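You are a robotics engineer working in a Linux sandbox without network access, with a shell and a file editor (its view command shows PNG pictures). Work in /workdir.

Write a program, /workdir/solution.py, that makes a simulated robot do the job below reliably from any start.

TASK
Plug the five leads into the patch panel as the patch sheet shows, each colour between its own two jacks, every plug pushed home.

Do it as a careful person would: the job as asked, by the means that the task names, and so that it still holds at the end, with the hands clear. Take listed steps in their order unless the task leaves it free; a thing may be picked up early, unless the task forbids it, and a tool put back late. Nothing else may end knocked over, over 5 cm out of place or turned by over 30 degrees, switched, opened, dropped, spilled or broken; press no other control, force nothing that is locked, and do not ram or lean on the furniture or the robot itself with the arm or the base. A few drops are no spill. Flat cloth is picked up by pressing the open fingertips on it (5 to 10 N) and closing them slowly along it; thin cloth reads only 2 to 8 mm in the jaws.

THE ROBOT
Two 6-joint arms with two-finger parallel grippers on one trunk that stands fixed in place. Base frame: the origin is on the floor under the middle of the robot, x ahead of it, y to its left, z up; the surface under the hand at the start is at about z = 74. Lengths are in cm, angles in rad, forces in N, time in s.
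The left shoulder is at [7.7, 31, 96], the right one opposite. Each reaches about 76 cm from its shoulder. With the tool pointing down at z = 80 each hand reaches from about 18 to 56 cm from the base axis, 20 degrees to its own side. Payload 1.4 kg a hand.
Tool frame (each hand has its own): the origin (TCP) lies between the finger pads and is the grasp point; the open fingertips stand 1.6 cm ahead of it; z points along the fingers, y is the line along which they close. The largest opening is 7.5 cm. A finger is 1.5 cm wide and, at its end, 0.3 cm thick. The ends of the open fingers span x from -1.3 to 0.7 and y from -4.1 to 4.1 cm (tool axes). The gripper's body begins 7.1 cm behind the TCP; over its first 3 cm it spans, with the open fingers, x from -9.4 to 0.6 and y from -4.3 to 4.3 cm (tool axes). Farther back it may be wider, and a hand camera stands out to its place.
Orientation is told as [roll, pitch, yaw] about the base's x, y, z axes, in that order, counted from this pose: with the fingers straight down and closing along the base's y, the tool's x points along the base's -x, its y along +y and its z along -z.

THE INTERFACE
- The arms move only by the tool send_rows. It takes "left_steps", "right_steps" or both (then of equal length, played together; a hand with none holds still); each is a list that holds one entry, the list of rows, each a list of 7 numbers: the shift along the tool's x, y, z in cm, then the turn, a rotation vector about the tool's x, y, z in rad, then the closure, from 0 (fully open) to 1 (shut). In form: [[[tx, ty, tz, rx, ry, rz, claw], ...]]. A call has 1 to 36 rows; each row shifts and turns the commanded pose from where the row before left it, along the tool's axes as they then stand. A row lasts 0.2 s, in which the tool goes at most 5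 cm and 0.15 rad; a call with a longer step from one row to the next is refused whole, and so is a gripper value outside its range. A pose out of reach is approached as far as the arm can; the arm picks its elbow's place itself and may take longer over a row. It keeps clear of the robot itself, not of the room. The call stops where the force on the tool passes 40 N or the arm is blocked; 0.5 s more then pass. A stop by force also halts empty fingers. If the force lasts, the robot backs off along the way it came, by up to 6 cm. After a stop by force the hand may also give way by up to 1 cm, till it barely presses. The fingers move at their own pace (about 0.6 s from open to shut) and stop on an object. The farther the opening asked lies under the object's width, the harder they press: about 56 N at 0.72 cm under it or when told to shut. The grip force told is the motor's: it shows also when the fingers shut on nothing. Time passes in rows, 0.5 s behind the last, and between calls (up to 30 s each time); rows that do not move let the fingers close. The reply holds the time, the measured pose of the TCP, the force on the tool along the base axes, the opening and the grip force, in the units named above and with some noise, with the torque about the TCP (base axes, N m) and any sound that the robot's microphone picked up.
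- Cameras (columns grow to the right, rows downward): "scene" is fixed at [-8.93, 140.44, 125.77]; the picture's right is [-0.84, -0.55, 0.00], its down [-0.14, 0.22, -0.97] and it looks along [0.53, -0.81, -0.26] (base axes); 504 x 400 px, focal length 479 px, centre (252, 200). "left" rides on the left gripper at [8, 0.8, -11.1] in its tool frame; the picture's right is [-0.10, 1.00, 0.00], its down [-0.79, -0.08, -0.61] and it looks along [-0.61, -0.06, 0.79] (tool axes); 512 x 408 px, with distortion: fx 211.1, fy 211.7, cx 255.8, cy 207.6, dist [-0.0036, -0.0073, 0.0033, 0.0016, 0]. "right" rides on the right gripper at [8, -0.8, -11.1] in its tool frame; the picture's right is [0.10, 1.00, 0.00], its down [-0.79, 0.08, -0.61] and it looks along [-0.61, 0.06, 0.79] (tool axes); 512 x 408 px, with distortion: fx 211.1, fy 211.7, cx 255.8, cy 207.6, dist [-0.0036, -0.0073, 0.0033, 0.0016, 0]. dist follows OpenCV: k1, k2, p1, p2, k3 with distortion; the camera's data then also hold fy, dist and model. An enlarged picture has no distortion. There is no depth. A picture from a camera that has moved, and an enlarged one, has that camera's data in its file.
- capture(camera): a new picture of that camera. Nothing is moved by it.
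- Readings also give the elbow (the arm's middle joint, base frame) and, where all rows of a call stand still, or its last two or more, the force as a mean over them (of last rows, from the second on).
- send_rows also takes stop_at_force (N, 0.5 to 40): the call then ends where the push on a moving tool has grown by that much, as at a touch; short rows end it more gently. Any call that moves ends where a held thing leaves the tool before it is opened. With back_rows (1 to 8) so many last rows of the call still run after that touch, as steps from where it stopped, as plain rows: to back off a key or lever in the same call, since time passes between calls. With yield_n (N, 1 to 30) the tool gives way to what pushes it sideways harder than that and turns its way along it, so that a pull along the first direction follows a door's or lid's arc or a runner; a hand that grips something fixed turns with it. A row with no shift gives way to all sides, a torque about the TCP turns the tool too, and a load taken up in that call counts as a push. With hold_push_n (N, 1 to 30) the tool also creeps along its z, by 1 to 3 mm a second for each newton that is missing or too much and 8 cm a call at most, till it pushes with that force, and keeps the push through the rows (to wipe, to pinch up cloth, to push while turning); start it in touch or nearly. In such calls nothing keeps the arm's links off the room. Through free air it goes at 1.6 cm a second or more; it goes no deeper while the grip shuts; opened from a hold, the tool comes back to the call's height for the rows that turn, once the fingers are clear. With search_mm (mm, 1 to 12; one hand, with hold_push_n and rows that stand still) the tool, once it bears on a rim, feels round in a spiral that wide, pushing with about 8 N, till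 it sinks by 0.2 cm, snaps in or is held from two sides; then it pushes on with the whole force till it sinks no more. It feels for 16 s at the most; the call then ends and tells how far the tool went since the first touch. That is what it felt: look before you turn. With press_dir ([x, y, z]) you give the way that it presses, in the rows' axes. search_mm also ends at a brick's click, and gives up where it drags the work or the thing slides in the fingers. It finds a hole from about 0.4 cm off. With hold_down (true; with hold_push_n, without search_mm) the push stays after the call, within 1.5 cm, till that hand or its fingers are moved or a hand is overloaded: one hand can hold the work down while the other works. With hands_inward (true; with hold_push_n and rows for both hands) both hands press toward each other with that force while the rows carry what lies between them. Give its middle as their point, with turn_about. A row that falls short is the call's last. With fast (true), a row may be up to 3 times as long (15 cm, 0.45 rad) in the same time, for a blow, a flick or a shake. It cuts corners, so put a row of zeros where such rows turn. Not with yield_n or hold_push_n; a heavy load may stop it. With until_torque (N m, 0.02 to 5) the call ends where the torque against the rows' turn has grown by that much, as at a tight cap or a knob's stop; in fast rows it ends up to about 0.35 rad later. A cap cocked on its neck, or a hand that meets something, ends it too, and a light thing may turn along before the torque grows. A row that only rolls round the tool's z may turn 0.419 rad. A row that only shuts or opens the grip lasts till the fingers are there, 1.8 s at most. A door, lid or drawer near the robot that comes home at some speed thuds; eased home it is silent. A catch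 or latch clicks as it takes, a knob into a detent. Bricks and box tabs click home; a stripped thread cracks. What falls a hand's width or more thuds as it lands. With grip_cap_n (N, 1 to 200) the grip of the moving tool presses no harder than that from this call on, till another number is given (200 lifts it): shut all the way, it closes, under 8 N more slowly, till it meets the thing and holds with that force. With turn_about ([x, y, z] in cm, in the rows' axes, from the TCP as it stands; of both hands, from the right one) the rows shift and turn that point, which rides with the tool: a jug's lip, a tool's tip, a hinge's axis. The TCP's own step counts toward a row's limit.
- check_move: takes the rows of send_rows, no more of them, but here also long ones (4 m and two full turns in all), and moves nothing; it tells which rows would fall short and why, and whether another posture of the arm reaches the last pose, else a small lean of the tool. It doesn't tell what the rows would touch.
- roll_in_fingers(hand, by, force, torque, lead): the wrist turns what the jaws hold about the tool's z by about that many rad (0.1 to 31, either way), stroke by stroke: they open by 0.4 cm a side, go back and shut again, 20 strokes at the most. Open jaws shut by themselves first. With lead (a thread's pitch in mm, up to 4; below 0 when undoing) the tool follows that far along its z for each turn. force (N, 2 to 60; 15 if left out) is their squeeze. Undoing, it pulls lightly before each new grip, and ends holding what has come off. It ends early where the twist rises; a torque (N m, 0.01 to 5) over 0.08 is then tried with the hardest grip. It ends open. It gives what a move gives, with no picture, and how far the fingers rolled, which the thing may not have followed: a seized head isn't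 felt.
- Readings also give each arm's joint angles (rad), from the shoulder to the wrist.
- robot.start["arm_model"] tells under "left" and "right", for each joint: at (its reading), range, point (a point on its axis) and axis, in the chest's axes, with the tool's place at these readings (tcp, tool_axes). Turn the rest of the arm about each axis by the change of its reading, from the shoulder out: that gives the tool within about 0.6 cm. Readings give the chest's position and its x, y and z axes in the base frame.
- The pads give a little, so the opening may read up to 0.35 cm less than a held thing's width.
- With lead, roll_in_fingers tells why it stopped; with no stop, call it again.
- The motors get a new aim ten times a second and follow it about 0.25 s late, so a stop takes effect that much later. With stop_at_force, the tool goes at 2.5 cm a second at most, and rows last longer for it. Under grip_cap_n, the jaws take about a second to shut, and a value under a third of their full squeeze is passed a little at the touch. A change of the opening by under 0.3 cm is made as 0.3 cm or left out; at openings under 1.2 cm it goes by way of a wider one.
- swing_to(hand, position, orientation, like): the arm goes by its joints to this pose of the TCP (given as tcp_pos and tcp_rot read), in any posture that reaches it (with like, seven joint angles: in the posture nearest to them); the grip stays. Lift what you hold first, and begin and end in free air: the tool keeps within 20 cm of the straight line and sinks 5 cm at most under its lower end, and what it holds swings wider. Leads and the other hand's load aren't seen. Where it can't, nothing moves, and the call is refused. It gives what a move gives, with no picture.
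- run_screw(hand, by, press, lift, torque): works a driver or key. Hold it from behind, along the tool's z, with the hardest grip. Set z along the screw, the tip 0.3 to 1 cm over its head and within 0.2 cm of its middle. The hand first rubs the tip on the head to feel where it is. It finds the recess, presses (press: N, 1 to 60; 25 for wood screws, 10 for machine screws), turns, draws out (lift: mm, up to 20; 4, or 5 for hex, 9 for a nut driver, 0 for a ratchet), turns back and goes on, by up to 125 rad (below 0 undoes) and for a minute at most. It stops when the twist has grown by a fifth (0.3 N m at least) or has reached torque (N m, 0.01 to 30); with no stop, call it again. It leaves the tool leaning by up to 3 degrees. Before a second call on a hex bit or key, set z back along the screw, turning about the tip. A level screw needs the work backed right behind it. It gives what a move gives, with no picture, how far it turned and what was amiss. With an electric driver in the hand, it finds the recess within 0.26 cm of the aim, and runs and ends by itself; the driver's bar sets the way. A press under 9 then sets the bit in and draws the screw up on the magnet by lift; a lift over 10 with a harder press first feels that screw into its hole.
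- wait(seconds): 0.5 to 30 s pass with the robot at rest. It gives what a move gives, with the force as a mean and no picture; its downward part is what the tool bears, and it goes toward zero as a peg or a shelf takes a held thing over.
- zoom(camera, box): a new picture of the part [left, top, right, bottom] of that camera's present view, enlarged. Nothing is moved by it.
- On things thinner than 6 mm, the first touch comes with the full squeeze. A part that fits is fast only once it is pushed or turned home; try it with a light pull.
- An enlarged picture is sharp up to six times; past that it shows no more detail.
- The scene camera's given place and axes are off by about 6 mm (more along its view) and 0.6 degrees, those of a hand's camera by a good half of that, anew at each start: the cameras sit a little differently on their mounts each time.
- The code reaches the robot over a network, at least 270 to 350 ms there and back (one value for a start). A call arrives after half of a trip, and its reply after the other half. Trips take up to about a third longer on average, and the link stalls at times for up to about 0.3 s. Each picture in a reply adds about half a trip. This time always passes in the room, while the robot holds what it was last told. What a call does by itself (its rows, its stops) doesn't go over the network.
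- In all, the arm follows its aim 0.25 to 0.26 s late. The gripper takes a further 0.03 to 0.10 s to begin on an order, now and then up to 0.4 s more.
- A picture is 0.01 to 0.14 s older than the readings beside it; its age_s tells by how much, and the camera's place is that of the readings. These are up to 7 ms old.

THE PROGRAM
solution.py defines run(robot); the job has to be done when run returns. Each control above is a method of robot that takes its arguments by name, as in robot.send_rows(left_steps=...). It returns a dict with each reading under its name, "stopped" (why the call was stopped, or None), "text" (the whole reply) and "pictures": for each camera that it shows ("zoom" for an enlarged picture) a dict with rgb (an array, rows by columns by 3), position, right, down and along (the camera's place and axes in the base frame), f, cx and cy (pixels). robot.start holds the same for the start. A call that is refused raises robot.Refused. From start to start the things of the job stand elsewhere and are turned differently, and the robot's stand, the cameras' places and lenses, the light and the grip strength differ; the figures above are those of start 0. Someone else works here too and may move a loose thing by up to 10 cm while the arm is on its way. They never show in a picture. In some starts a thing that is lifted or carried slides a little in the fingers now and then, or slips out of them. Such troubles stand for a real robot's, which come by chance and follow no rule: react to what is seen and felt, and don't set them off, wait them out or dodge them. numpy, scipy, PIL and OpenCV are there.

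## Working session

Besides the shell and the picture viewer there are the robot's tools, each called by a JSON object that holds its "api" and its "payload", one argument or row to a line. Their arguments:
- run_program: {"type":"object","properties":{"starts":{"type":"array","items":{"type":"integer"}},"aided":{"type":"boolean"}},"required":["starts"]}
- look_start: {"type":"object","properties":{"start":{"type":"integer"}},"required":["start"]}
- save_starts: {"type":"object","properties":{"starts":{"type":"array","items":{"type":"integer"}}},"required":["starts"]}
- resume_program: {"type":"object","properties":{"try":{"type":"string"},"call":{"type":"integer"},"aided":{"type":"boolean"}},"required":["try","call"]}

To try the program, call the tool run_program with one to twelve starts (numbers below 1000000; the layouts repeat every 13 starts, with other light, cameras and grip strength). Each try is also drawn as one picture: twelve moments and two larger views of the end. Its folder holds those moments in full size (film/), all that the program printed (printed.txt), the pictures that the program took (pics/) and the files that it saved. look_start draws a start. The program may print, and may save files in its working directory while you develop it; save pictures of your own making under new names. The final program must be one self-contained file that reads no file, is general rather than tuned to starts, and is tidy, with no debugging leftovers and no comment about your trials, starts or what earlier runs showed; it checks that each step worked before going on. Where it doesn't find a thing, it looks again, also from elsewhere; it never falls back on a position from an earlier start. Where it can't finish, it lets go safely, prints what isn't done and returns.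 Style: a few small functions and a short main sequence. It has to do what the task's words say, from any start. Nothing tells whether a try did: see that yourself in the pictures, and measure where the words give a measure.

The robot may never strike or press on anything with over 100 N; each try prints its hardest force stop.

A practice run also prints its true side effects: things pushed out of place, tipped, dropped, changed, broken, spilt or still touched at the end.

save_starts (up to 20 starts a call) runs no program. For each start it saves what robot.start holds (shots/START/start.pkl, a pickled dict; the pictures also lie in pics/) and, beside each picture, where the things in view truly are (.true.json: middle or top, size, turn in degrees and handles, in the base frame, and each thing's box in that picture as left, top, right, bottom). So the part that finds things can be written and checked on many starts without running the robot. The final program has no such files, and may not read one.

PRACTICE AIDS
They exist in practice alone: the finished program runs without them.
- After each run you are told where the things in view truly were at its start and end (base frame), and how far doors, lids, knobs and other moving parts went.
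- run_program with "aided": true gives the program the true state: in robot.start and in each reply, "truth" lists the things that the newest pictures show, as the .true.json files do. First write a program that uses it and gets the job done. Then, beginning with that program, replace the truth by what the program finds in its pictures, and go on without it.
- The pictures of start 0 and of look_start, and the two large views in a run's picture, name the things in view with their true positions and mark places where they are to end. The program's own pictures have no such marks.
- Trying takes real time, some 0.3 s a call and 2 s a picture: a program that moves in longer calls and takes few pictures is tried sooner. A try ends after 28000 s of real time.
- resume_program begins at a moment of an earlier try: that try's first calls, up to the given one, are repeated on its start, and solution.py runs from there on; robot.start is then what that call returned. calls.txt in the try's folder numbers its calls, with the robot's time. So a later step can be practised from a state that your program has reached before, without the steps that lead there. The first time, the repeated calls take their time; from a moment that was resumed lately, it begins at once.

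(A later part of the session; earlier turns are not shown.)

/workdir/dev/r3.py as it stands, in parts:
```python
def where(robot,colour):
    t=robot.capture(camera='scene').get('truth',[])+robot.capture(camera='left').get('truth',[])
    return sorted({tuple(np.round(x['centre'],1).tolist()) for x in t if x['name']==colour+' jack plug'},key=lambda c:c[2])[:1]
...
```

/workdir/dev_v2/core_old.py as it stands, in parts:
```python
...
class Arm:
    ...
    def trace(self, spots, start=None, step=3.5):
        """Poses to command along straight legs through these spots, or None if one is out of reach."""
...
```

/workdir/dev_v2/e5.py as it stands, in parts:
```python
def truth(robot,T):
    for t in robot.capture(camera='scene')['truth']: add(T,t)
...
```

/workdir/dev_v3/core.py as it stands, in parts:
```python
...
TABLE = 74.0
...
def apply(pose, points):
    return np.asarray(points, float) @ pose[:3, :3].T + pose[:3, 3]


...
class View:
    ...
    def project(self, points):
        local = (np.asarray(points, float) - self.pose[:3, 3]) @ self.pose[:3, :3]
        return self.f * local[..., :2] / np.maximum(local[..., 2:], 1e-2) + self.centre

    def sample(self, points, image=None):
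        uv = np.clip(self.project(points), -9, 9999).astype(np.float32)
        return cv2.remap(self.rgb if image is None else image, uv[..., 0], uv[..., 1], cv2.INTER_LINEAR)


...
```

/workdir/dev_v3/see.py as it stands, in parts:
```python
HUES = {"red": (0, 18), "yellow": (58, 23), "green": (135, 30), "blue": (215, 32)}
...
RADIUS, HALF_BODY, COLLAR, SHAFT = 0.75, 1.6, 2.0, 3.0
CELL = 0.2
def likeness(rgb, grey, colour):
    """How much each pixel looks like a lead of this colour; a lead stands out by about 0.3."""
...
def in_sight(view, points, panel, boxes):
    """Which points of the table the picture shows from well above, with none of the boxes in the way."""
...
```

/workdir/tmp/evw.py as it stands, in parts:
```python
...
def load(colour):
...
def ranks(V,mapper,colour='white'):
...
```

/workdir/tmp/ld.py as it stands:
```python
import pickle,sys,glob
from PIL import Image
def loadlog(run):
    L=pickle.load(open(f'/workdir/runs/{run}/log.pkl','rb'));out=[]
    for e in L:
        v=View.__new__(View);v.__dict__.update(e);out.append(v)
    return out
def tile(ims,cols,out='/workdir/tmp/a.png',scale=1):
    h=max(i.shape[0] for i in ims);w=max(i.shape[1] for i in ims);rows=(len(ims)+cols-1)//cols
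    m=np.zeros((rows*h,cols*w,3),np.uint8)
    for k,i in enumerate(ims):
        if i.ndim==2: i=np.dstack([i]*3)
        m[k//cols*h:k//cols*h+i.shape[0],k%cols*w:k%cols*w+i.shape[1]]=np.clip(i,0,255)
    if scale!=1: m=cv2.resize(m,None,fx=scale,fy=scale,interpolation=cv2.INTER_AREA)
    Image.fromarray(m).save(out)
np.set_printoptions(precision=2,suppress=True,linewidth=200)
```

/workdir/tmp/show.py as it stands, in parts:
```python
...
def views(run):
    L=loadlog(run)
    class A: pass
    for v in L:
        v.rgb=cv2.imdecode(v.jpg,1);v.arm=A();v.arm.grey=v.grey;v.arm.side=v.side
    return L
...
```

```bash
cd /workdir && cat > tmp/t41.py <<'E'
exec(open('/workdir/tmp/evw.py').read())
V=load('white')
def base(v,g,m):
    rgb=v.sample(g);im=likeness(rgb,v.arm.grey,'white')
    col=np.max([likeness(rgb,v.arm.grey,c) for c in HUES],0)>0.15
    level=np.median(im[m]) if m.any() else 0
    bare=m&~cv2.dilate(col.astype(np.uint8),np.ones((3,3))).astype(bool)&(im>level-0.7)
    return im,bare,level
def mA(k=31,lo=.06,sp=.14):
    def f(v,g,m):
        im,bare,level=base(v,g,m)
        filled=np.where(bare,im,level)
        ground=cv2.medianBlur(np.clip(filled*40,0,255).astype(np.uint8),k)/40
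        return np.clip((im-ground-lo)/sp,0,1)*m
    return f
def mB(k=31,lo=.06,sp=.14):
    def f(v,g,m):
        im,bare,level=base(v,g,m)
        filled=np.where(bare,im,level).astype(np.float32)
        ground = cv2.morphologyEx(cv2.GaussianBlur(filled, (0, 0), 1), cv2.MORPH_CLOSE, np.ones((5, 5)))
        ground = cv2.morphologyEx(ground, cv2.MORPH_OPEN, cv2.getStructuringElement(cv2.MORPH_ELLIPSE, (19, 19)))
        return np.clip((im-ground-lo)/sp,0,1)*m
    return f
def mC(lo=.06,sp=.14,d=.15):
    def f(v,g,m):
        im=likeness(v.sample(g),v.arm.grey,'white');level=np.median(im[m])
        filled=np.maximum(im,level-d).astype(np.float32)
        ground = cv2.morphologyEx(cv2.GaussianBlur(filled, (0, 0), 1), cv2.MORPH_CLOSE, np.ones((5, 5)))
        ground = cv2.morphologyEx(ground, cv2.MORPH_OPEN, cv2.getStructuringElement(cv2.MORPH_ELLIPSE, (19, 19)))
        return np.clip((im-ground-lo)/sp,0,1)*m
    return f
for n,f in [('A31',mA()),('A31 .25',mA(sp=.25)),('B',mB()),('B .25',mB(sp=.25)),('C0',mC(d=0)),('C0 .25',mC(d=0,sp=.25)),('C.15',mC())]:
    print(n,end=' ');ranks(V,f)
E
python3 tmp/t41.py | sed 's/np.float64//g' | cut -c1-700
```

```text
A31 160 top2 118 top6 150 top12 155 miss [('023_start17', 19, 99, 0), ('023_start17', 19, 99, 0), ('024_start24', 58, 13, (0.83)), ('024_start24', 173, 24, (0.75)), ('024_start24', 185, 99, 0)]
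A31 .25 160 top2 145 top6 156 top12 157 miss [('023_start17', 19, 99, 0), ('023_start17', 19, 21, (0.39)), ('024_start24', 185, 99, 0)]
B 160 top2 121 top6 149 top12 156 miss [('023_start17', 19, 99, 0), ('024_start24', 58, 12, (0.78)), ('024_start24', 173, 15, (0.76)), ('024_start24', 185, 99, 0)]
B .25 160 top2 146 top6 154 top12 158 miss [('023_start17', 19, 99, 0), ('024_start24', 185, 99, 0)]
C0 160 top2 118 top6 149 top12 155 miss [('017_start9', 19, 13, (0.4)), ('023_start17', 19, 99, 0), ('023_start17', 19, 99, 0), ('023_start19', 42, 99, 0), ('024_start24', 185, 99, 0)]
C0 .25 160 top2 145 top6 154 top12 151 miss [('017_start10', 19, 1, (0.42)), ('017_start10', 19, 0, (0.42)), ('017_start11', 19, 5, (0.47)), ('017_start11', 19, 4, (0.47)), ('017_start9', 19, 99, 0), ('023_start17', 19, 99, 0), ('023_start17', 19, 99, 0), ('023_start19', 42, 99, 0), ('024_start24', 185, 99, 0)]
C.15 160 top2 69 top6 127 top12 152 miss [('017_start8', 32, 13, (0.97)), ('017_start8', 35, 12, (0.95)), ('017_start9', 61, 12, (0.85)), ('023_start17', 19, 99, 0), ('023_start17', 19, 99, 0), ('023_start19', 42, 30, (0.66)), ('024_start24', 58, 13, (0.78)), ('024_start24', 185, 99, 0)]
```

```bash
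cd /workdir && cat > tmp/t42.py <<'E'
exec(open('/workdir/tmp/t41.py').read().split('for n,f')[0])
ims=[]
for run,n in [('023_start17',19),('024_start24',185),('017_start9',19),('024_start24',173)]:
    v=[v for v in V if v.run==run and v.n==n][0]
    xs, ys = np.arange(14, 55, CELL), v.panel[1, 3] + np.arange(-32, 32, CELL)
    grid = np.stack(np.broadcast_arrays(xs[None], ys[:, None], TABLE + RADIUS), -1);m=in_sight(v,grid,v.panel,v.boxes)
    print([p[:2,3] for p in v.truth['white']])
    ims+=[v.sample(grid).transpose(1,0,2),mA(sp=.25)(v,grid,m).T*255,mB(sp=.25)(v,grid,m).T*255]
tile(ims,3,scale=1.3)
E
python3 tmp/t42.py
```

```text
[array([24.12, 16.97]), array([28.32, 19.37])]
[array([42.97, -3.41])]
[array([29.17, 23.79])]
[array([30.61, 21.2 ])]
```

View /workdir/tmp/a.png

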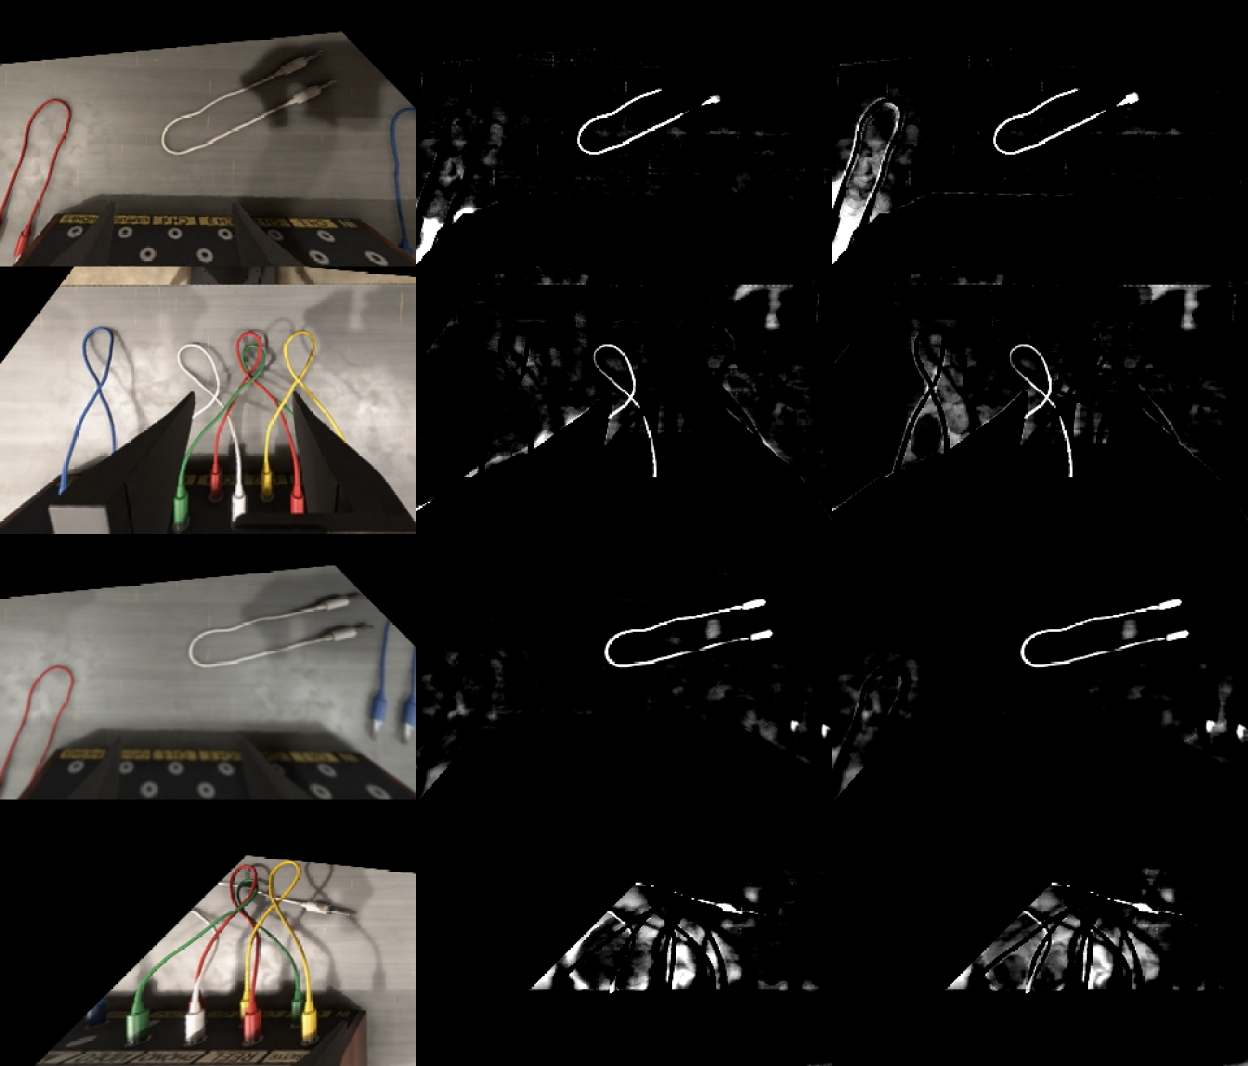

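```bash
cd /workdir && cat > tmp/t43.py <<'E'
exec(open('/workdir/tmp/evw.py').read())
V=load('white')
def mA(k=31,lo=.06,sp=.25,dark=9,col=False):
    def f(v,g,m):
        rgb=v.sample(g);im=likeness(rgb,v.arm.grey,'white');level=np.median(im[m]);bare=m&(im>level-dark)
        if col: bare&=np.max([likeness(rgb,v.arm.grey,c) for c in HUES],0)<0.15
        ground=cv2.medianBlur((np.where(bare,im,level)*40).astype(np.uint8),k)/40
        return np.clip((im-ground-lo)/sp,0,1)*m
    return f
for kw in [{},dict(dark=1.1),dict(dark=1.1,col=True),dict(k=23),dict(k=23,sp=.35),dict(sp=.35),dict(sp=.35,dark=1.1),dict(sp=.35,dark=1.1,lo=0),dict(sp=.3,dark=1.1,k=25,lo=.03)]:
    print(kw,end=' ');R=ranks(V,mA(**kw));print('   ',np.percentile([r[3] for r in R],[2,5,10,50]))
E
python3 tmp/t43.py | sed 's/np.float64//g' | cut -c1-500
cat > tmp/t44.py <<'E'
exec(open('/workdir/tmp/evw.py').read())
V=load('white');ims=[]
for run,n in [('024_start24',73),('024_start24',195),('023_start17',19)]:
    v=[v for v in V if v.run==run and v.n==n][0];im=v.rgb.copy()
    for p in product((0.8,-9.5),(-8.5,8.5),(-5.8,-10)):
        u=v.project(apply(v.tool,p));cv2.circle(im,(int(u[0]),int(u[1])),3,(255,0,255),-1);cv2.putText(im,str(p),(int(u[0])-40,int(u[1])-5),0,.35,(0,255,255),1)
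    ims.append(im)
tile(ims,3)
E
python3 tmp/t44.py
```

```text
{} 160 top2 94 top6 149 top12 158 miss [('017_start9', 61, 21, (0.86)), ('024_start24', 185, 99, 0)]
    [0.74 0.87 0.94 1.1 ]
{'dark': 1.1} 160 top2 143 top6 156 top12 157 miss [('023_start17', 19, 99, 0), ('023_start17', 19, 99, 0), ('024_start24', 185, 99, 0)]
    [0.59 0.85 0.91 1.1 ]
{'dark': 1.1, 'col': True} 160 top2 145 top6 155 top12 157 miss [('023_start17', 19, 99, 0), ('023_start17', 19, 99, 0), ('024_start24', 185, 99, 0)]
    [0.59 0.85 0.91 1.1 ]
{'k': 23} 160 top2 137 top6 158 top12 159 miss [('024_start24', 185, 99, 0)]
    [0.79 0.88 0.95 1.1 ]
{'k': 23, 'sp': 0.35} 160 top2 141 top6 157 top12 159 miss [('024_start24', 185, 99, 0)]
    [0.66 0.75 0.88 1.06]
{'sp': 0.35} 160 top2 119 top6 154 top12 157 miss [('017_start9', 61, 20, (0.76)), ('023_start21', 43, 7, (0.42)), ('024_start24', 185, 99, 0)]
    [0.59 0.74 0.85 1.06]
{'sp': 0.35, 'dark': 1.1} 160 top2 150 top6 157 top12 156 miss [('023_start17', 19, 99, 0), ('023_start17', 19, 99, 0), ('023_start21', 43, 3, (0.42)), ('024_start24', 185, 99, 0)]
    [0.43 0.66 0.83 1.05]
{'sp': 0.35, 'dark': 1.1, 'lo': 0} 160 top2 147 top6 157 top12 158 miss [('023_start17', 19, 99, 0), ('024_start24', 185, 99, 0)]
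    [0.63 0.79 0.9  1.09]
{'sp': 0.3, 'dark': 1.1, 'k': 25, 'lo': 0.03} 160 top2 148 top6 158 top12 158 miss [('023_start17', 19, 99, 0), ('024_start24', 185, 99, 0)]
    [0.71 0.84 0.9  1.1 ]Traceback (most recent call last):
  File "/workdir/tmp/t44.py", line 4, in <module>
    v=[v for v in V if v.run==run and v.n==n][0];im=v.rgb.copy()
      ~~~~~~~~~~~~~~~~~~~~~~~~~~~~~~~~~~~~~~~^^^
IndexError: list index out of range
```

View /workdir/tmp/a.png

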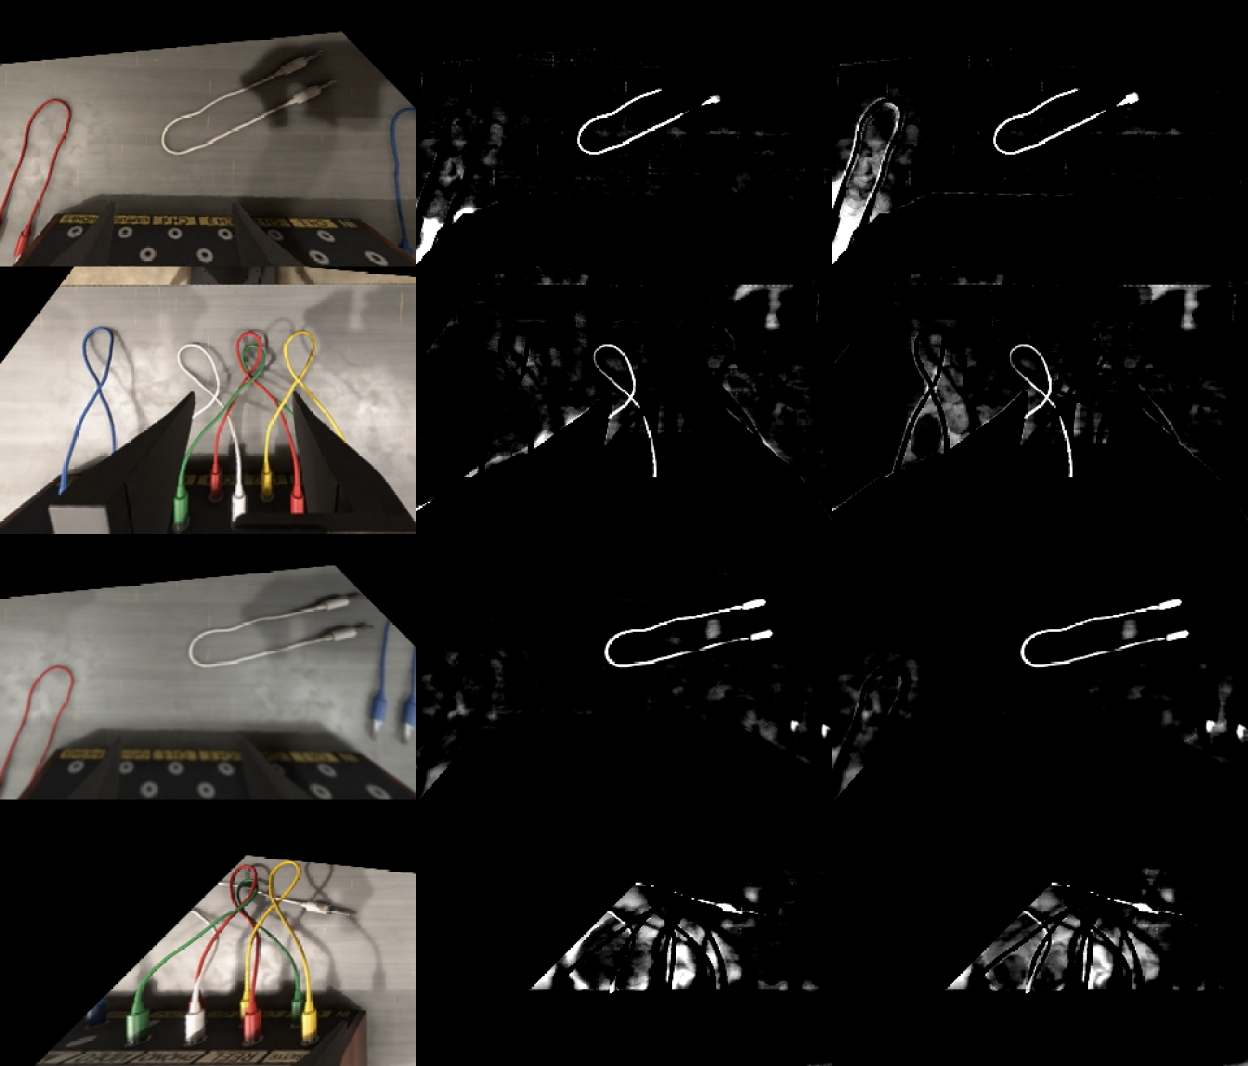

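```bash
cd /workdir && cat > tmp/t44.py <<'E'
exec(open('/workdir/tmp/evw.py').read())
ims=[]
L=views('024_start24')
for n in (47,195):
    v=L[n];im=cv2.resize(v.rgb,None,fx=1.5,fy=1.5)
    for p in product((0.8,-9.5),(-8.5,-6,6,8.5),(-5.6,-10)):
        u=v.project(apply(v.tool,p))*1.5;cv2.circle(im,(int(u[0]),int(u[1])),3,(255,0,255),-1);cv2.putText(im,str(p),(int(u[0])-40,int(u[1])-5),0,.4,(0,255,255),1)
    ims.append(im)
tile(ims,2)
E
python3 tmp/t44.py
```

```text
(no output)
```

View /workdir/tmp/a.png

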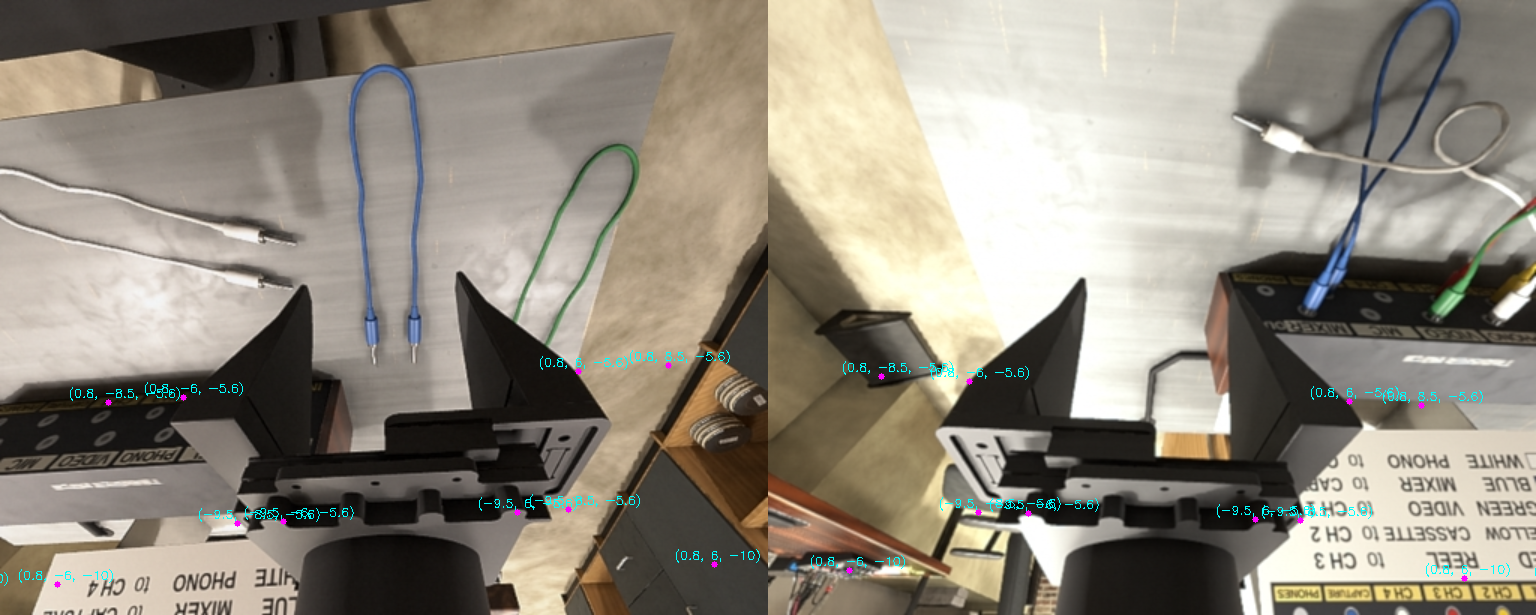

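```bash
cd /workdir && python3 - <<'E'
import re
for run,col in (('024_start18','yellow'),('024_start20','green'),('023_start21','green')):
    L=open(f'runs/{run}/trace.txt').read().split('\n')
    idx=[i for i,l in enumerate(L) if 'enter False' in l]
    idx=[i for i in idx if any(col in l for l in L[max(0,i-12):i])]
    a=max(i for i in range(idx[0]) if 'take ' in L[i] and 'fit' not in L[i]);print(run,L[0][:150])
    for l in L[a:idx[-1]+14]:
        if 'verify' not in l: print(l[:215])
E
```

```text
024_start18    63 cal [ 0.97  0.57  0.13  1.72  3.11 -2.73] [-0.26 -0.23  0.28] [ 0.09 -0.12 -0.08] [ 0.17 -0.18  0.31] [47.22  4.23] [143. 134. 120.]
  660    take right yellow <40.5 -32.8 74.8 y32 r-0> pitch,yaw [-0.7  0. ] -> [-0.16  0.    0.02] 1.36
  681    carry True T[35.03 13.03 78.45 -0.   -0.7  -0.  ] 1.36 dev 0.2 0.3 0.2 0.2 0.2 0.2 0.3 0.4 0.5 0.6 0.6 1.0 0.3
  685      ring #91 [ 0.    0.67 -0.78] q0.49
  685      fit aim yellow #91 <37.6 12.7 77.2 y0 r4> q0.85 d [-0.11 -0.06  0.2 ] [-0.   -0.08 -0.  ]
  685      fit aim yellow #91 <37.5 12.7 77.2 y-0 r4> q0.87 d [-0.26 -0.07  0.25] [-0.   -0.07 -0.  ]
  685      fit aim yellow #91 <37.8 12.7 77.1 y0 r5> q0.84 d [ 0.05 -0.05  0.14] [ 0.   0.1 -0. ]
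  696      push (4, 0, 0) True [-2.8   0.07 -0.01] [-0.7  0.5  0.3] [-5.0, 1.0, 2.2] 1.36 dev 3.7
  702      push (6, 0.1, 0) True [-2.73 -0.   -0.17] [0.4 1.5 0.5] [-8.8, -4.3, -1.0] 1.36 dev 5.2
  708      push (4, 0, 0.8) True [-2.79  0.17 -0.2 ] [-1.5  1.6  0.8] [-7.5, -5.5, -0.2] 1.36 dev 4.1
  715      push (8, 0.1, 0) True [-2.67 -0.02 -0.23] [0.4 1.5 0.5] [-10.4, -4.6, 0.2] 1.36 dev 6.5
  716      push (0,) True [-2.93  0.26 -0.2 ] [0.3 1.9 1.1] [-3.0, -3.6, -0.2] 1.36 dev 1.5
  719      steps -0.18,-0.18,-0.23 | -0.46,-0.27,-0.32 | -0.23,-0.07,-0.06 | -0.12,0.04,0.04 | -0.11,-0.02,0.01 | -0.01,0.15,0.04 | -0.05,-0.07,0.05 | -0.07,0.11,0.10 | -0.63,0.15,0.02
  719    enter False
  723      ring #92 [0. 0. 0.] q0.42
  723      fit aim yellow #92 <37.7 13.0 77.1 y0 r5> q0.90 d [-0.06 -0.06  0.19] [-0.  -0.1 -0. ]
  723      fit aim yellow #92 <37.7 13.0 77.1 y-0 r5> q0.88 d [-0.06 -0.06  0.19] [-0.   -0.1  -0.01]
  723      fit aim yellow #92 <38.0 13.0 77.0 y-0 r7> q0.88 d [ 0.22 -0.05  0.05] [ 0.    0.07 -0.01]
  734      push (4, 0, 0) True [-2.75 -0.06  0.01] [-0.3  0.4  0.3] [-3.7, 2.5, 1.0] 1.36 dev 3.7
  740      push (6, 0.1, 0) True [-2.69 -0.1  -0.21] [1.  1.7 0.1] [-8.0, -3.5, -0.7] 1.36 dev 5.1
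  746      push (4, 0, 0.8) True [-2.76  0.02 -0.42] [-0.2  1.8  0.2] [-7.0, -4.5, -0.1] 1.36 dev 4.0
  753      push (8, 0.1, 0) True [-2.64 -0.21 -0.45] [1.3 1.8 0.1] [-10.6, -5.8, -0.2] 1.36 dev 6.5
  754      push (0,) True [-2.92 -0.04 -0.24] [0.9 2.1 0.6] [-2.5, -2.0, 0.3] 1.36 dev 1.6
  757      steps -0.59,0.07,0.75 | -0.45,0.03,-0.32 | -0.13,0.20,0.08 | -0.20,-0.12,-0.06 | 0.11,0.02,0.05 | 0.02,0.15,-0.01 | -0.15,0.23,0.07 | -0.04,0.10,0.11 | -0.58,0.03,0.02
  757    enter False
  761      ring #93 [0. 0. 0.] q0.41
  761      fit aim yellow #93 <37.5 13.0 77.1 y0 r5> q0.78 d [-0.02 -0.04  0.16] [-0.  -0.1 -0. ]
  761      fit aim yellow #93 <37.5 13.0 77.2 y-0 r6> q0.83 d [-0.05 -0.06  0.19] [-0.   -0.11 -0.01]
  761      fit aim yellow #93 <37.9 13.0 77.0 y-0 r8> q0.88 d [ 0.32 -0.03  0.01] [ 0.    0.05 -0.01]
  772      push (4, 0, 0) True [-2.37 -0.1   0.07] [-0.2  0.   0.3] [-6.0, -1.4, 0.8] 1.36 dev 3.8
  778      push (6, 0.1, 0) True [-2.29 -0.09 -0.3 ] [1.1 1.9 0.5] [-7.1, -3.3, -0.8] 1.36 dev 5.2
  784      push (4, 0, 0.8) True [-2.33  0.01 -0.21] [-1.   2.1  0.6] [-7.4, -6.2, -0.8] 1.36 dev 3.9
  791      push (8, 0.1, 0) True [-2.19 -0.19 -0.29] [0.6 2.  0.2] [-9.9, -2.9, -1.1] 1.36 dev 6.5
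  792      push (0,) True [-2.55  0.12 -0.14] [0.3 2.4 0.8] [-3.2, -2.8, 0.5] 1.36 dev 1.8
  795      steps -0.58,0.15,0.68 | -0.64,-0.00,-0.30 | -0.05,0.30,0.29 | -0.07,0.03,0.05 | -0.08,0.10,-0.00 | -0.10,-0.02,0.03 | 0.12,0.15,-0.04 | 0.13,0.01,0.17 | -0.23,0.10,0.03
  795    enter False
  807    carry True T[35.14 23.92 77.7   0.   -0.7   0.3 ] 1.36 dev 0.8 0.6 0.6 0.9 0.5
  813    laid (<36.3 24.3 74.8 y17 r0>, <40.5 -32.8 74.8 y32 r0>) (<35.9 24.2 76.4 y17 r-1>)
  823     wide #94 left yellow 7 [40.13 17.93 90.81]
  823   plans 8 of ways l0.70:0:0.00 l0.70:7:0.00 r0.70:0:0.45 r0.70:7:0.00 l0.55:0:0.00 -> ('left', 0, 0.0)
  831      fit take yellow #97 <35.6 24.4 74.8 y42 r-1> q0.99 d [ 0.01 -0.05 -0.  ] [-0.   -0.04 -0.  ]
  834      fit take yellow #98 <35.6 24.4 74.8 y42 r-0> q0.95 d [ 0.    0.04 -0.  ] [ 0.   -0.02  0.  ]
  842      steps -0.17,-0.04,0.01 | 0.13,-0.15,0.04 | -0.03,-0.01,0.01 | -0.06,-0.04,-0.01 | -0.02,-0.10,0.02 | 0.10,-0.13,0.08
  842    take left yellow <35.6 24.4 74.8 y42 r-4> pitch,yaw [-0.7  0. ] -> [-0.05  0.    0.07] 1.36
  849    carry True T[35.19 23.53 81.9  -0.   -0.7  -0.  ] 1.36 dev 0.7 0.5 0.3 0.2
  853      ring #99 [ 0.    0.18 -0.1 ] q0.87
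  853      fit aim yellow #99 <38.6 23.6 80.9 y-0 r-1> q0.96 d [ 0.03 -0.01  0.01] [ 0.    0.02 -0.  ]
024_start20    58 cal [-0.96  1.44  0.51  3.3  -3.45  0.18] [0.02 0.34 0.49] [ 0.42 -0.14 -0.2 ] [ 1.47 -0.02  0.66] [47.6   3.49] [151. 139. 123.]
  589    take left green <52.6 41.8 74.7 y-22 r-8> pitch,yaw [-0.7  0. ] -> [-0.14  0.   -0.05] 1.31
  605    carry True T[35.37 19.22 78.38  0.   -0.7   0.  ] 1.31 dev 0.9 0.1 0.4 0.4 0.5 0.5 0.5 0.5 0.7 0.8
  610      ring #74 [ 0.    0.17 -0.1 ] q0.80
  610      fit aim green #74 <38.8 19.2 77.3 y0 r-3> q0.94 d [ 0.01  0.05 -0.3 ] [ 0.    0.07 -0.  ]
  610      fit aim green #74 <38.9 19.2 77.2 y0 r-3> q0.94 d [ 0.07  0.05 -0.32] [ 0.    0.07 -0.01]
  610      fit aim green #74 <39.2 19.2 77.1 y-0 r-2> q0.93 d [ 0.3   0.04 -0.5 ] [ 0.    0.24 -0.01]
  621      push (4, 0, 0) True [-2.53  0.23  0.1 ] [ 0.1  0.5 -0.1] [-8.9, 0.8, 5.0] 1.31 dev 2.5
  627      push (6, 0.1, 0) True [-2.33  0.26 -0.  ] [ 1.3  0.9 -0.3] [-8.7, 0.1, 5.3] 1.31 dev 4.0
  633      push (4, 0, 0.8) True [-2.38  0.26 -0.1 ] [-0.9  1.3 -0.8] [-7.6, -2.0, 6.4] 1.31 dev 2.6
  639      push (8, 0.1, 0) True [-2.07  0.3   0.05] [ 1.6  0.6 -0.2] [-11.0, 0.6, 4.8] 1.31 dev 5.3
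  641      push (0,) True [-2.3   0.12 -0.18] [ 0.7  1.3 -0.6] [-7.1, -0.6, 8.5] 1.31 dev 0.6
  643      steps -0.49,0.27,-0.32 | 0.26,-0.10,0.30 | 0.22,-0.20,0.07 | -0.49,0.26,-0.25 | 0.14,-0.09,0.28 | 0.05,0.04,-0.05 | 0.08,-0.06,0.12 | -0.08,0.04,0.06 | -0.37,0.09,0.02
  643    enter False
  647      ring #75 [ 0.    0.15 -0.19] q0.64
  647      fit aim green #75 <38.5 19.4 77.1 y0 r-5> q0.83 d [ 0.13  0.04 -0.11] [ 0.    0.09 -0.01]
  647      fit aim green #75 <38.8 19.4 77.0 y-0 r-4> q0.85 d [ 0.49  0.03 -0.23] [ 0.    0.07 -0.01]
  647      fit aim green #75 <38.9 19.4 76.9 y-0 r-4> q0.84 d [ 0.52  0.03 -0.38] [ 0.    0.26 -0.01]
  659      push (4, 0, 0) True [-2.56  0.12 -0.22] [0.2 0.4 0.1] [-0.1, -0.2, -1.7] 1.31 dev 2.3
  665      push (6, 0.1, 0) True [-2.31  0.26 -0.28] [1.7 1.  0.1] [-9.2, -0.2, 3.5] 1.31 dev 4.0
  671      push (4, 0, 0.8) True [-2.37  0.25 -0.34] [-0.5  1.5 -0.4] [-7.9, -2.9, 5.3] 1.34 dev 2.7
  677      push (8, 0.1, 0) True [-2.2   0.32 -0.26] [1.6 1.2 0.2] [-10.9, -0.5, 5.5] 1.34 dev 5.6
  679      push (0,) True [-2.43  0.1  -0.46] [ 1.   1.6 -0.1] [-4.8, -0.7, 5.8] 1.34 dev 0.6
  681      steps 0.26,-0.12,0.55 | -0.16,0.11,-0.03 | 0.38,-0.12,0.10 | -0.51,0.12,-0.24 | 0.20,-0.13,0.21 | -0.01,0.08,0.07 | 0.08,0.02,0.16 | -0.33,0.08,-0.09 | -0.83,0.17,-0.50
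  681    enter False
  685      ring #76 [ 0.    0.15 -0.21] q0.65
  685      fit aim green #76 <38.5 19.3 77.4 y0 r-1> q0.87 d [0.12 0.05 0.21] [ 0.    0.01 -0.  ]
  685      fit aim green #76 <38.9 19.3 77.3 y-0 r0> q0.89 d [0.48 0.02 0.09] [-0.   -0.01 -0.01]
  685      fit aim green #76 <39.1 19.3 77.3 y-0 r1> q0.89 d [ 0.65  0.01 -0.09] [ 0.    0.17 -0.01]
  696      push (4, 0, 0) True [-2.92  0.16  0.09] [0.5 0.9 0.1] [-6.0, 0.4, 3.3] 1.34 dev 2.7
  702      push (6, 0.1, 0) True [-2.02  0.21  0.25] [ 1.1 -0.5  0.3] [-7.6, -0.5, 4.0] 1.34 dev 3.5
  709      push (4, 0, 0.8) True [-2.05  0.32  0.2 ] [-0.2  1.1 -0.4] [-9.7, -2.0, 6.7] 1.34 dev 2.6
  715      push (8, 0.1, 0) True [-1.74  0.26  0.33] [1.9 0.3 0.7] [-14.0, 0.1, 9.5] 1.34 dev 5.5
  715      steps 0.35,-0.04,0.61 | -0.08,0.01,0.01 | -0.33,-0.05,-0.13 | 0.24,-0.01,0.19 | 0.07,0.02,0.17 | -0.07,0.05,-0.06 | 0.08,-0.11,0.14 | -0.14,0.04,0.00 | -0.73,0.09,0.02
  715    enter True
  721      push (10,) True [-1.25  0.32  0.47] [1.9 0.3 0.7] [-16.1, 0.0, 7.8] 1.34 dev 6.8
  727      push (14,) True [-0.75  0.39  0.56] [2.2 0.3 0.7] [-19.5, -0.4, 9.5] 1.34 dev 9.8
  733    ! left push {'heard': 'snap'} [44.59 19.75 78.64  0.06 -0.73 -0.02]
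023_start21    59 cal [-0.85  0.83  0.37  0.33 -1.22 -3.89] [-0.27  0.1   0.27] [ 0.51  0.2  -0.11] [ 0.46 -0.68  0.46] [47.93  3.74] [202. 197. 182.]
  636    take left green <59.6 47.2 74.7 y35 r-7> pitch,yaw [-0.7  0. ] -> [-0.27  0.   -0.19] 1.35
  655    carry True T[35.54 19.45 78.24  0.   -0.7   0.  ] 1.35 dev 0.8 0.1 0.4 0.3 0.4 0.6 0.8 0.5 0.5 0.5 0.7 0.7
  659      ring #95 [ 0.    0.16 -0.16] q0.86
  659      fit aim green #95 <39.1 19.6 77.2 y-0 r-3> q0.86 d [ 0.05  0.03 -0.18] [ 0.    0.05 -0.  ]
  659      fit aim green #95 <39.2 19.6 77.1 y-0 r-2> q0.87 d [ 0.16  0.03 -0.22] [ 0.    0.04 -0.01]
  659      fit aim green #95 <39.5 19.6 77.1 y-0 r-1> q0.87 d [ 0.34  0.02 -0.36] [ 0.    0.23 -0.01]
  670      push (4, 0, 0) True [-2.41  0.02  0.07] [-0.   0.4  0.1] [-12.4, 2.3, 7.3] 1.35 dev 2.6
  676      push (6, 0.1, 0) True [-2.22  0.07  0.17] [ 0.8  0.6 -0. ] [-10.2, -0.3, 7.9] 1.35 dev 4.0
  682      push (4, 0, 0.8) True [-2.24  0.17  0.13] [-0.8  1.  -0.7] [-10.6, -1.1, 8.0] 1.35 dev 2.6
  688      push (8, 0.1, 0) True [-1.99  0.04  0.28] [1.1 0.4 0.3] [-13.5, 0.0, 9.0] 1.35 dev 5.5
  690      push (0,) True [-2.18 -0.01  0.12] [ 0.9  1.  -0. ] [-9.6, 0.3, 11.3] 1.35 dev 0.9
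  692      steps -0.42,-0.02,-0.12 | 0.25,0.11,0.07 | 0.22,-0.03,0.14 | -0.35,0.04,-0.28 | 0.08,0.06,0.04 | 0.10,-0.04,0.07 | 0.06,0.03,0.08 | -0.27,0.01,0.04 | -0.21,0.02,0.01
  692    enter False
  696      ring #96 [ 0.    0.14 -0.16] q0.81
  696      fit aim green #96 <39.0 19.5 77.1 y0 r-4> q0.86 d [ 0.07  0.04 -0.2 ] [ 0.    0.07 -0.  ]
  696      fit aim green #96 <39.1 19.5 77.1 y0 r-4> q0.86 d [ 0.11  0.04 -0.21] [ 0.    0.07 -0.  ]
  696      fit aim green #96 <39.1 19.4 76.9 y0 r4> q0.64 d [ 0.06  0.03 -0.42] [ 0.    0.14 -0.  ]
  707      push (4, 0, 0) True [-2.87  0.03  0.02] [0.3 0.9 0.1] [-2.9, -0.5, -0.4] 1.35 dev 2.7
  713      push (6, 0.1, 0) True [-2.35  0.04  0.09] [1.2 0.5 0.1] [-9.2, -1.1, 4.7] 1.35 dev 4.1
  720      push (4, 0, 0.8) True [-2.34  0.18  0.08] [-0.4  1.4 -0.8] [-9.1, -1.5, 6.8] 1.35 dev 2.9
  726      push (8, 0.1, 0) True [-2.06  0.09  0.24] [ 1.4  0.6 -0.1] [-11.8, -0.1, 6.8] 1.38 dev 5.8
  727      push (0,) True [-2.26  0.04  0.06] [ 1.4  1.1 -0.4] [-9.2, 0.4, 10.7] 1.38 dev 0.7
  729      steps 0.15,-0.01,0.38 | 0.12,-0.01,0.07 | 0.26,-0.10,0.03 | -0.34,0.10,-0.12 | -0.02,0.21,-0.02 | 0.09,-0.02,0.19 | -0.10,-0.02,-0.05 | -0.32,0.04,-0.02 | -0.86,0.04,-0.15
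  729    enter False
  733      ring #97 [ 0.    0.12 -0.16] q0.64
  733      fit aim green #97 <38.6 19.4 77.0 y0 r-5> q0.82 d [-0.01  0.03 -0.17] [ 0.    0.08 -0.  ]
  733      fit aim green #97 <38.5 19.5 77.0 y0 r-5> q0.82 d [-0.07  0.04 -0.15] [ 0.    0.09 -0.  ]
  733      fit aim green #97 <38.9 19.4 76.9 y0 r-3> q0.84 d [ 0.3   0.03 -0.35] [ 0.    0.26 -0.  ]
  745      push (4, 0, 0) True [-2.64  0.02 -0.09] [-0.1  0.6 -0.1] [-5.4, 0.5, 2.9] 1.35 dev 2.4
  751      push (6, 0.1, 0) True [-2.49  0.11  0.01] [ 1.1  1.1 -0.1] [-9.1, 0.2, 5.5] 1.35 dev 4.3
  757      push (4, 0, 0.8) True [-2.51  0.22 -0.05] [-0.1  1.2 -0.7] [-11.9, -0.7, 10.9] 1.35 dev 2.8
  763      push (8, 0.1, 0) True [-2.32  0.12  0.13] [2.  0.8 0.2] [-14.7, -1.4, 9.4] 1.35 dev 5.8
  765      push (0,) True [-2.55  0.07 -0.06] [ 1.3  1.3 -0.3] [-8.2, -1.0, 11.5] 1.35 dev 0.7
  767      steps 0.25,-0.10,0.44 | -0.21,-0.01,-0.09 | 0.37,-0.22,0.29 | -0.20,0.32,-0.28 | 0.12,0.10,0.23 | -0.11,0.08,-0.16 | 0.08,-0.11,0.14 | -0.32,0.01,-0.00 | -0.83,0.14,-0.12
  767    enter False
  780    carry True T[35.51 27.7  77.49 -0.   -0.7   0.  ] 1.38 dev 0.2 0.7 0.3 0.5 0.7
  786    laid (<36.9 27.7 74.8 y0 r0>, <59.6 47.2 74.8 y35 r0>) (<37.4 27.9 77.5 y0 r1>)
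  789     wide #98 left green 3 [38.09 35.61 94.73]
  789   plans 6 of ways l0.70:3:0.00 l0.70:6:0.00 r0.70:3:0.00 l0.55:3:0.00 r0.55:3:0.00 -> ('left', 6, 0.0)
  795      fit take green #101 <38.0 27.8 74.7 y-3 r-3> q0.96 d [ 0.08 -0.16 -0.  ] [ 0.    0.1  -0.03]
  798      fit take green #102 <38.0 27.8 74.7 y-3 r-2> q0.90 d [ 0.01  0.01 -0.01] [ 0.   -0.02  0.  ]
  806      steps 0.25,-0.08,0.42 | -0.03,-0.05,0.04 | -0.22,-0.02,-0.12 | 0.29,-0.03,0.19 | 0.02,-0.02,-0.01 | -0.29,-0.09,0.02
  806    take left green <37.9 28.0 74.7 y-2 r3> pitch,yaw [-0.7  0. ] -> [-0.29 -0.    0.06] 1.35
  815    carry True T[35.52 19.44 78.49  0.   -0.7   0.  ] 1.35 dev 0.3 0.2 0.3 0.3 0.6 0.6
  819      ring #103 [ 0.    0.16 -0.07] q0.79
  819      fit aim green #103 <39.0 19.4 77.6 y0 r-1> q0.89 d [ 0.05  0.02 -0.02] [ 0.    0.02 -0.  ]
```

```bash
cd /workdir && python3 tmp/show.py -c3 024_start18 91 92 93 024_start24 93 111 024_start20 75; grep -h 'ring #' runs/02[34]_*/trace.txt | sed 's/.*q//' | sort -n | awk '{a[NR]=$1} END{for(p=5;p<100;p+=10) printf "%d%%:%s ",p,a[int(NR*p/100)]; print NR}'
```

```text
5%:0.16 15%:0.45 25%:0.56 35%:0.62 45%:0.69 55%:0.74 65%:0.80 75%:0.83 85%:0.85 95%:0.93 185
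```

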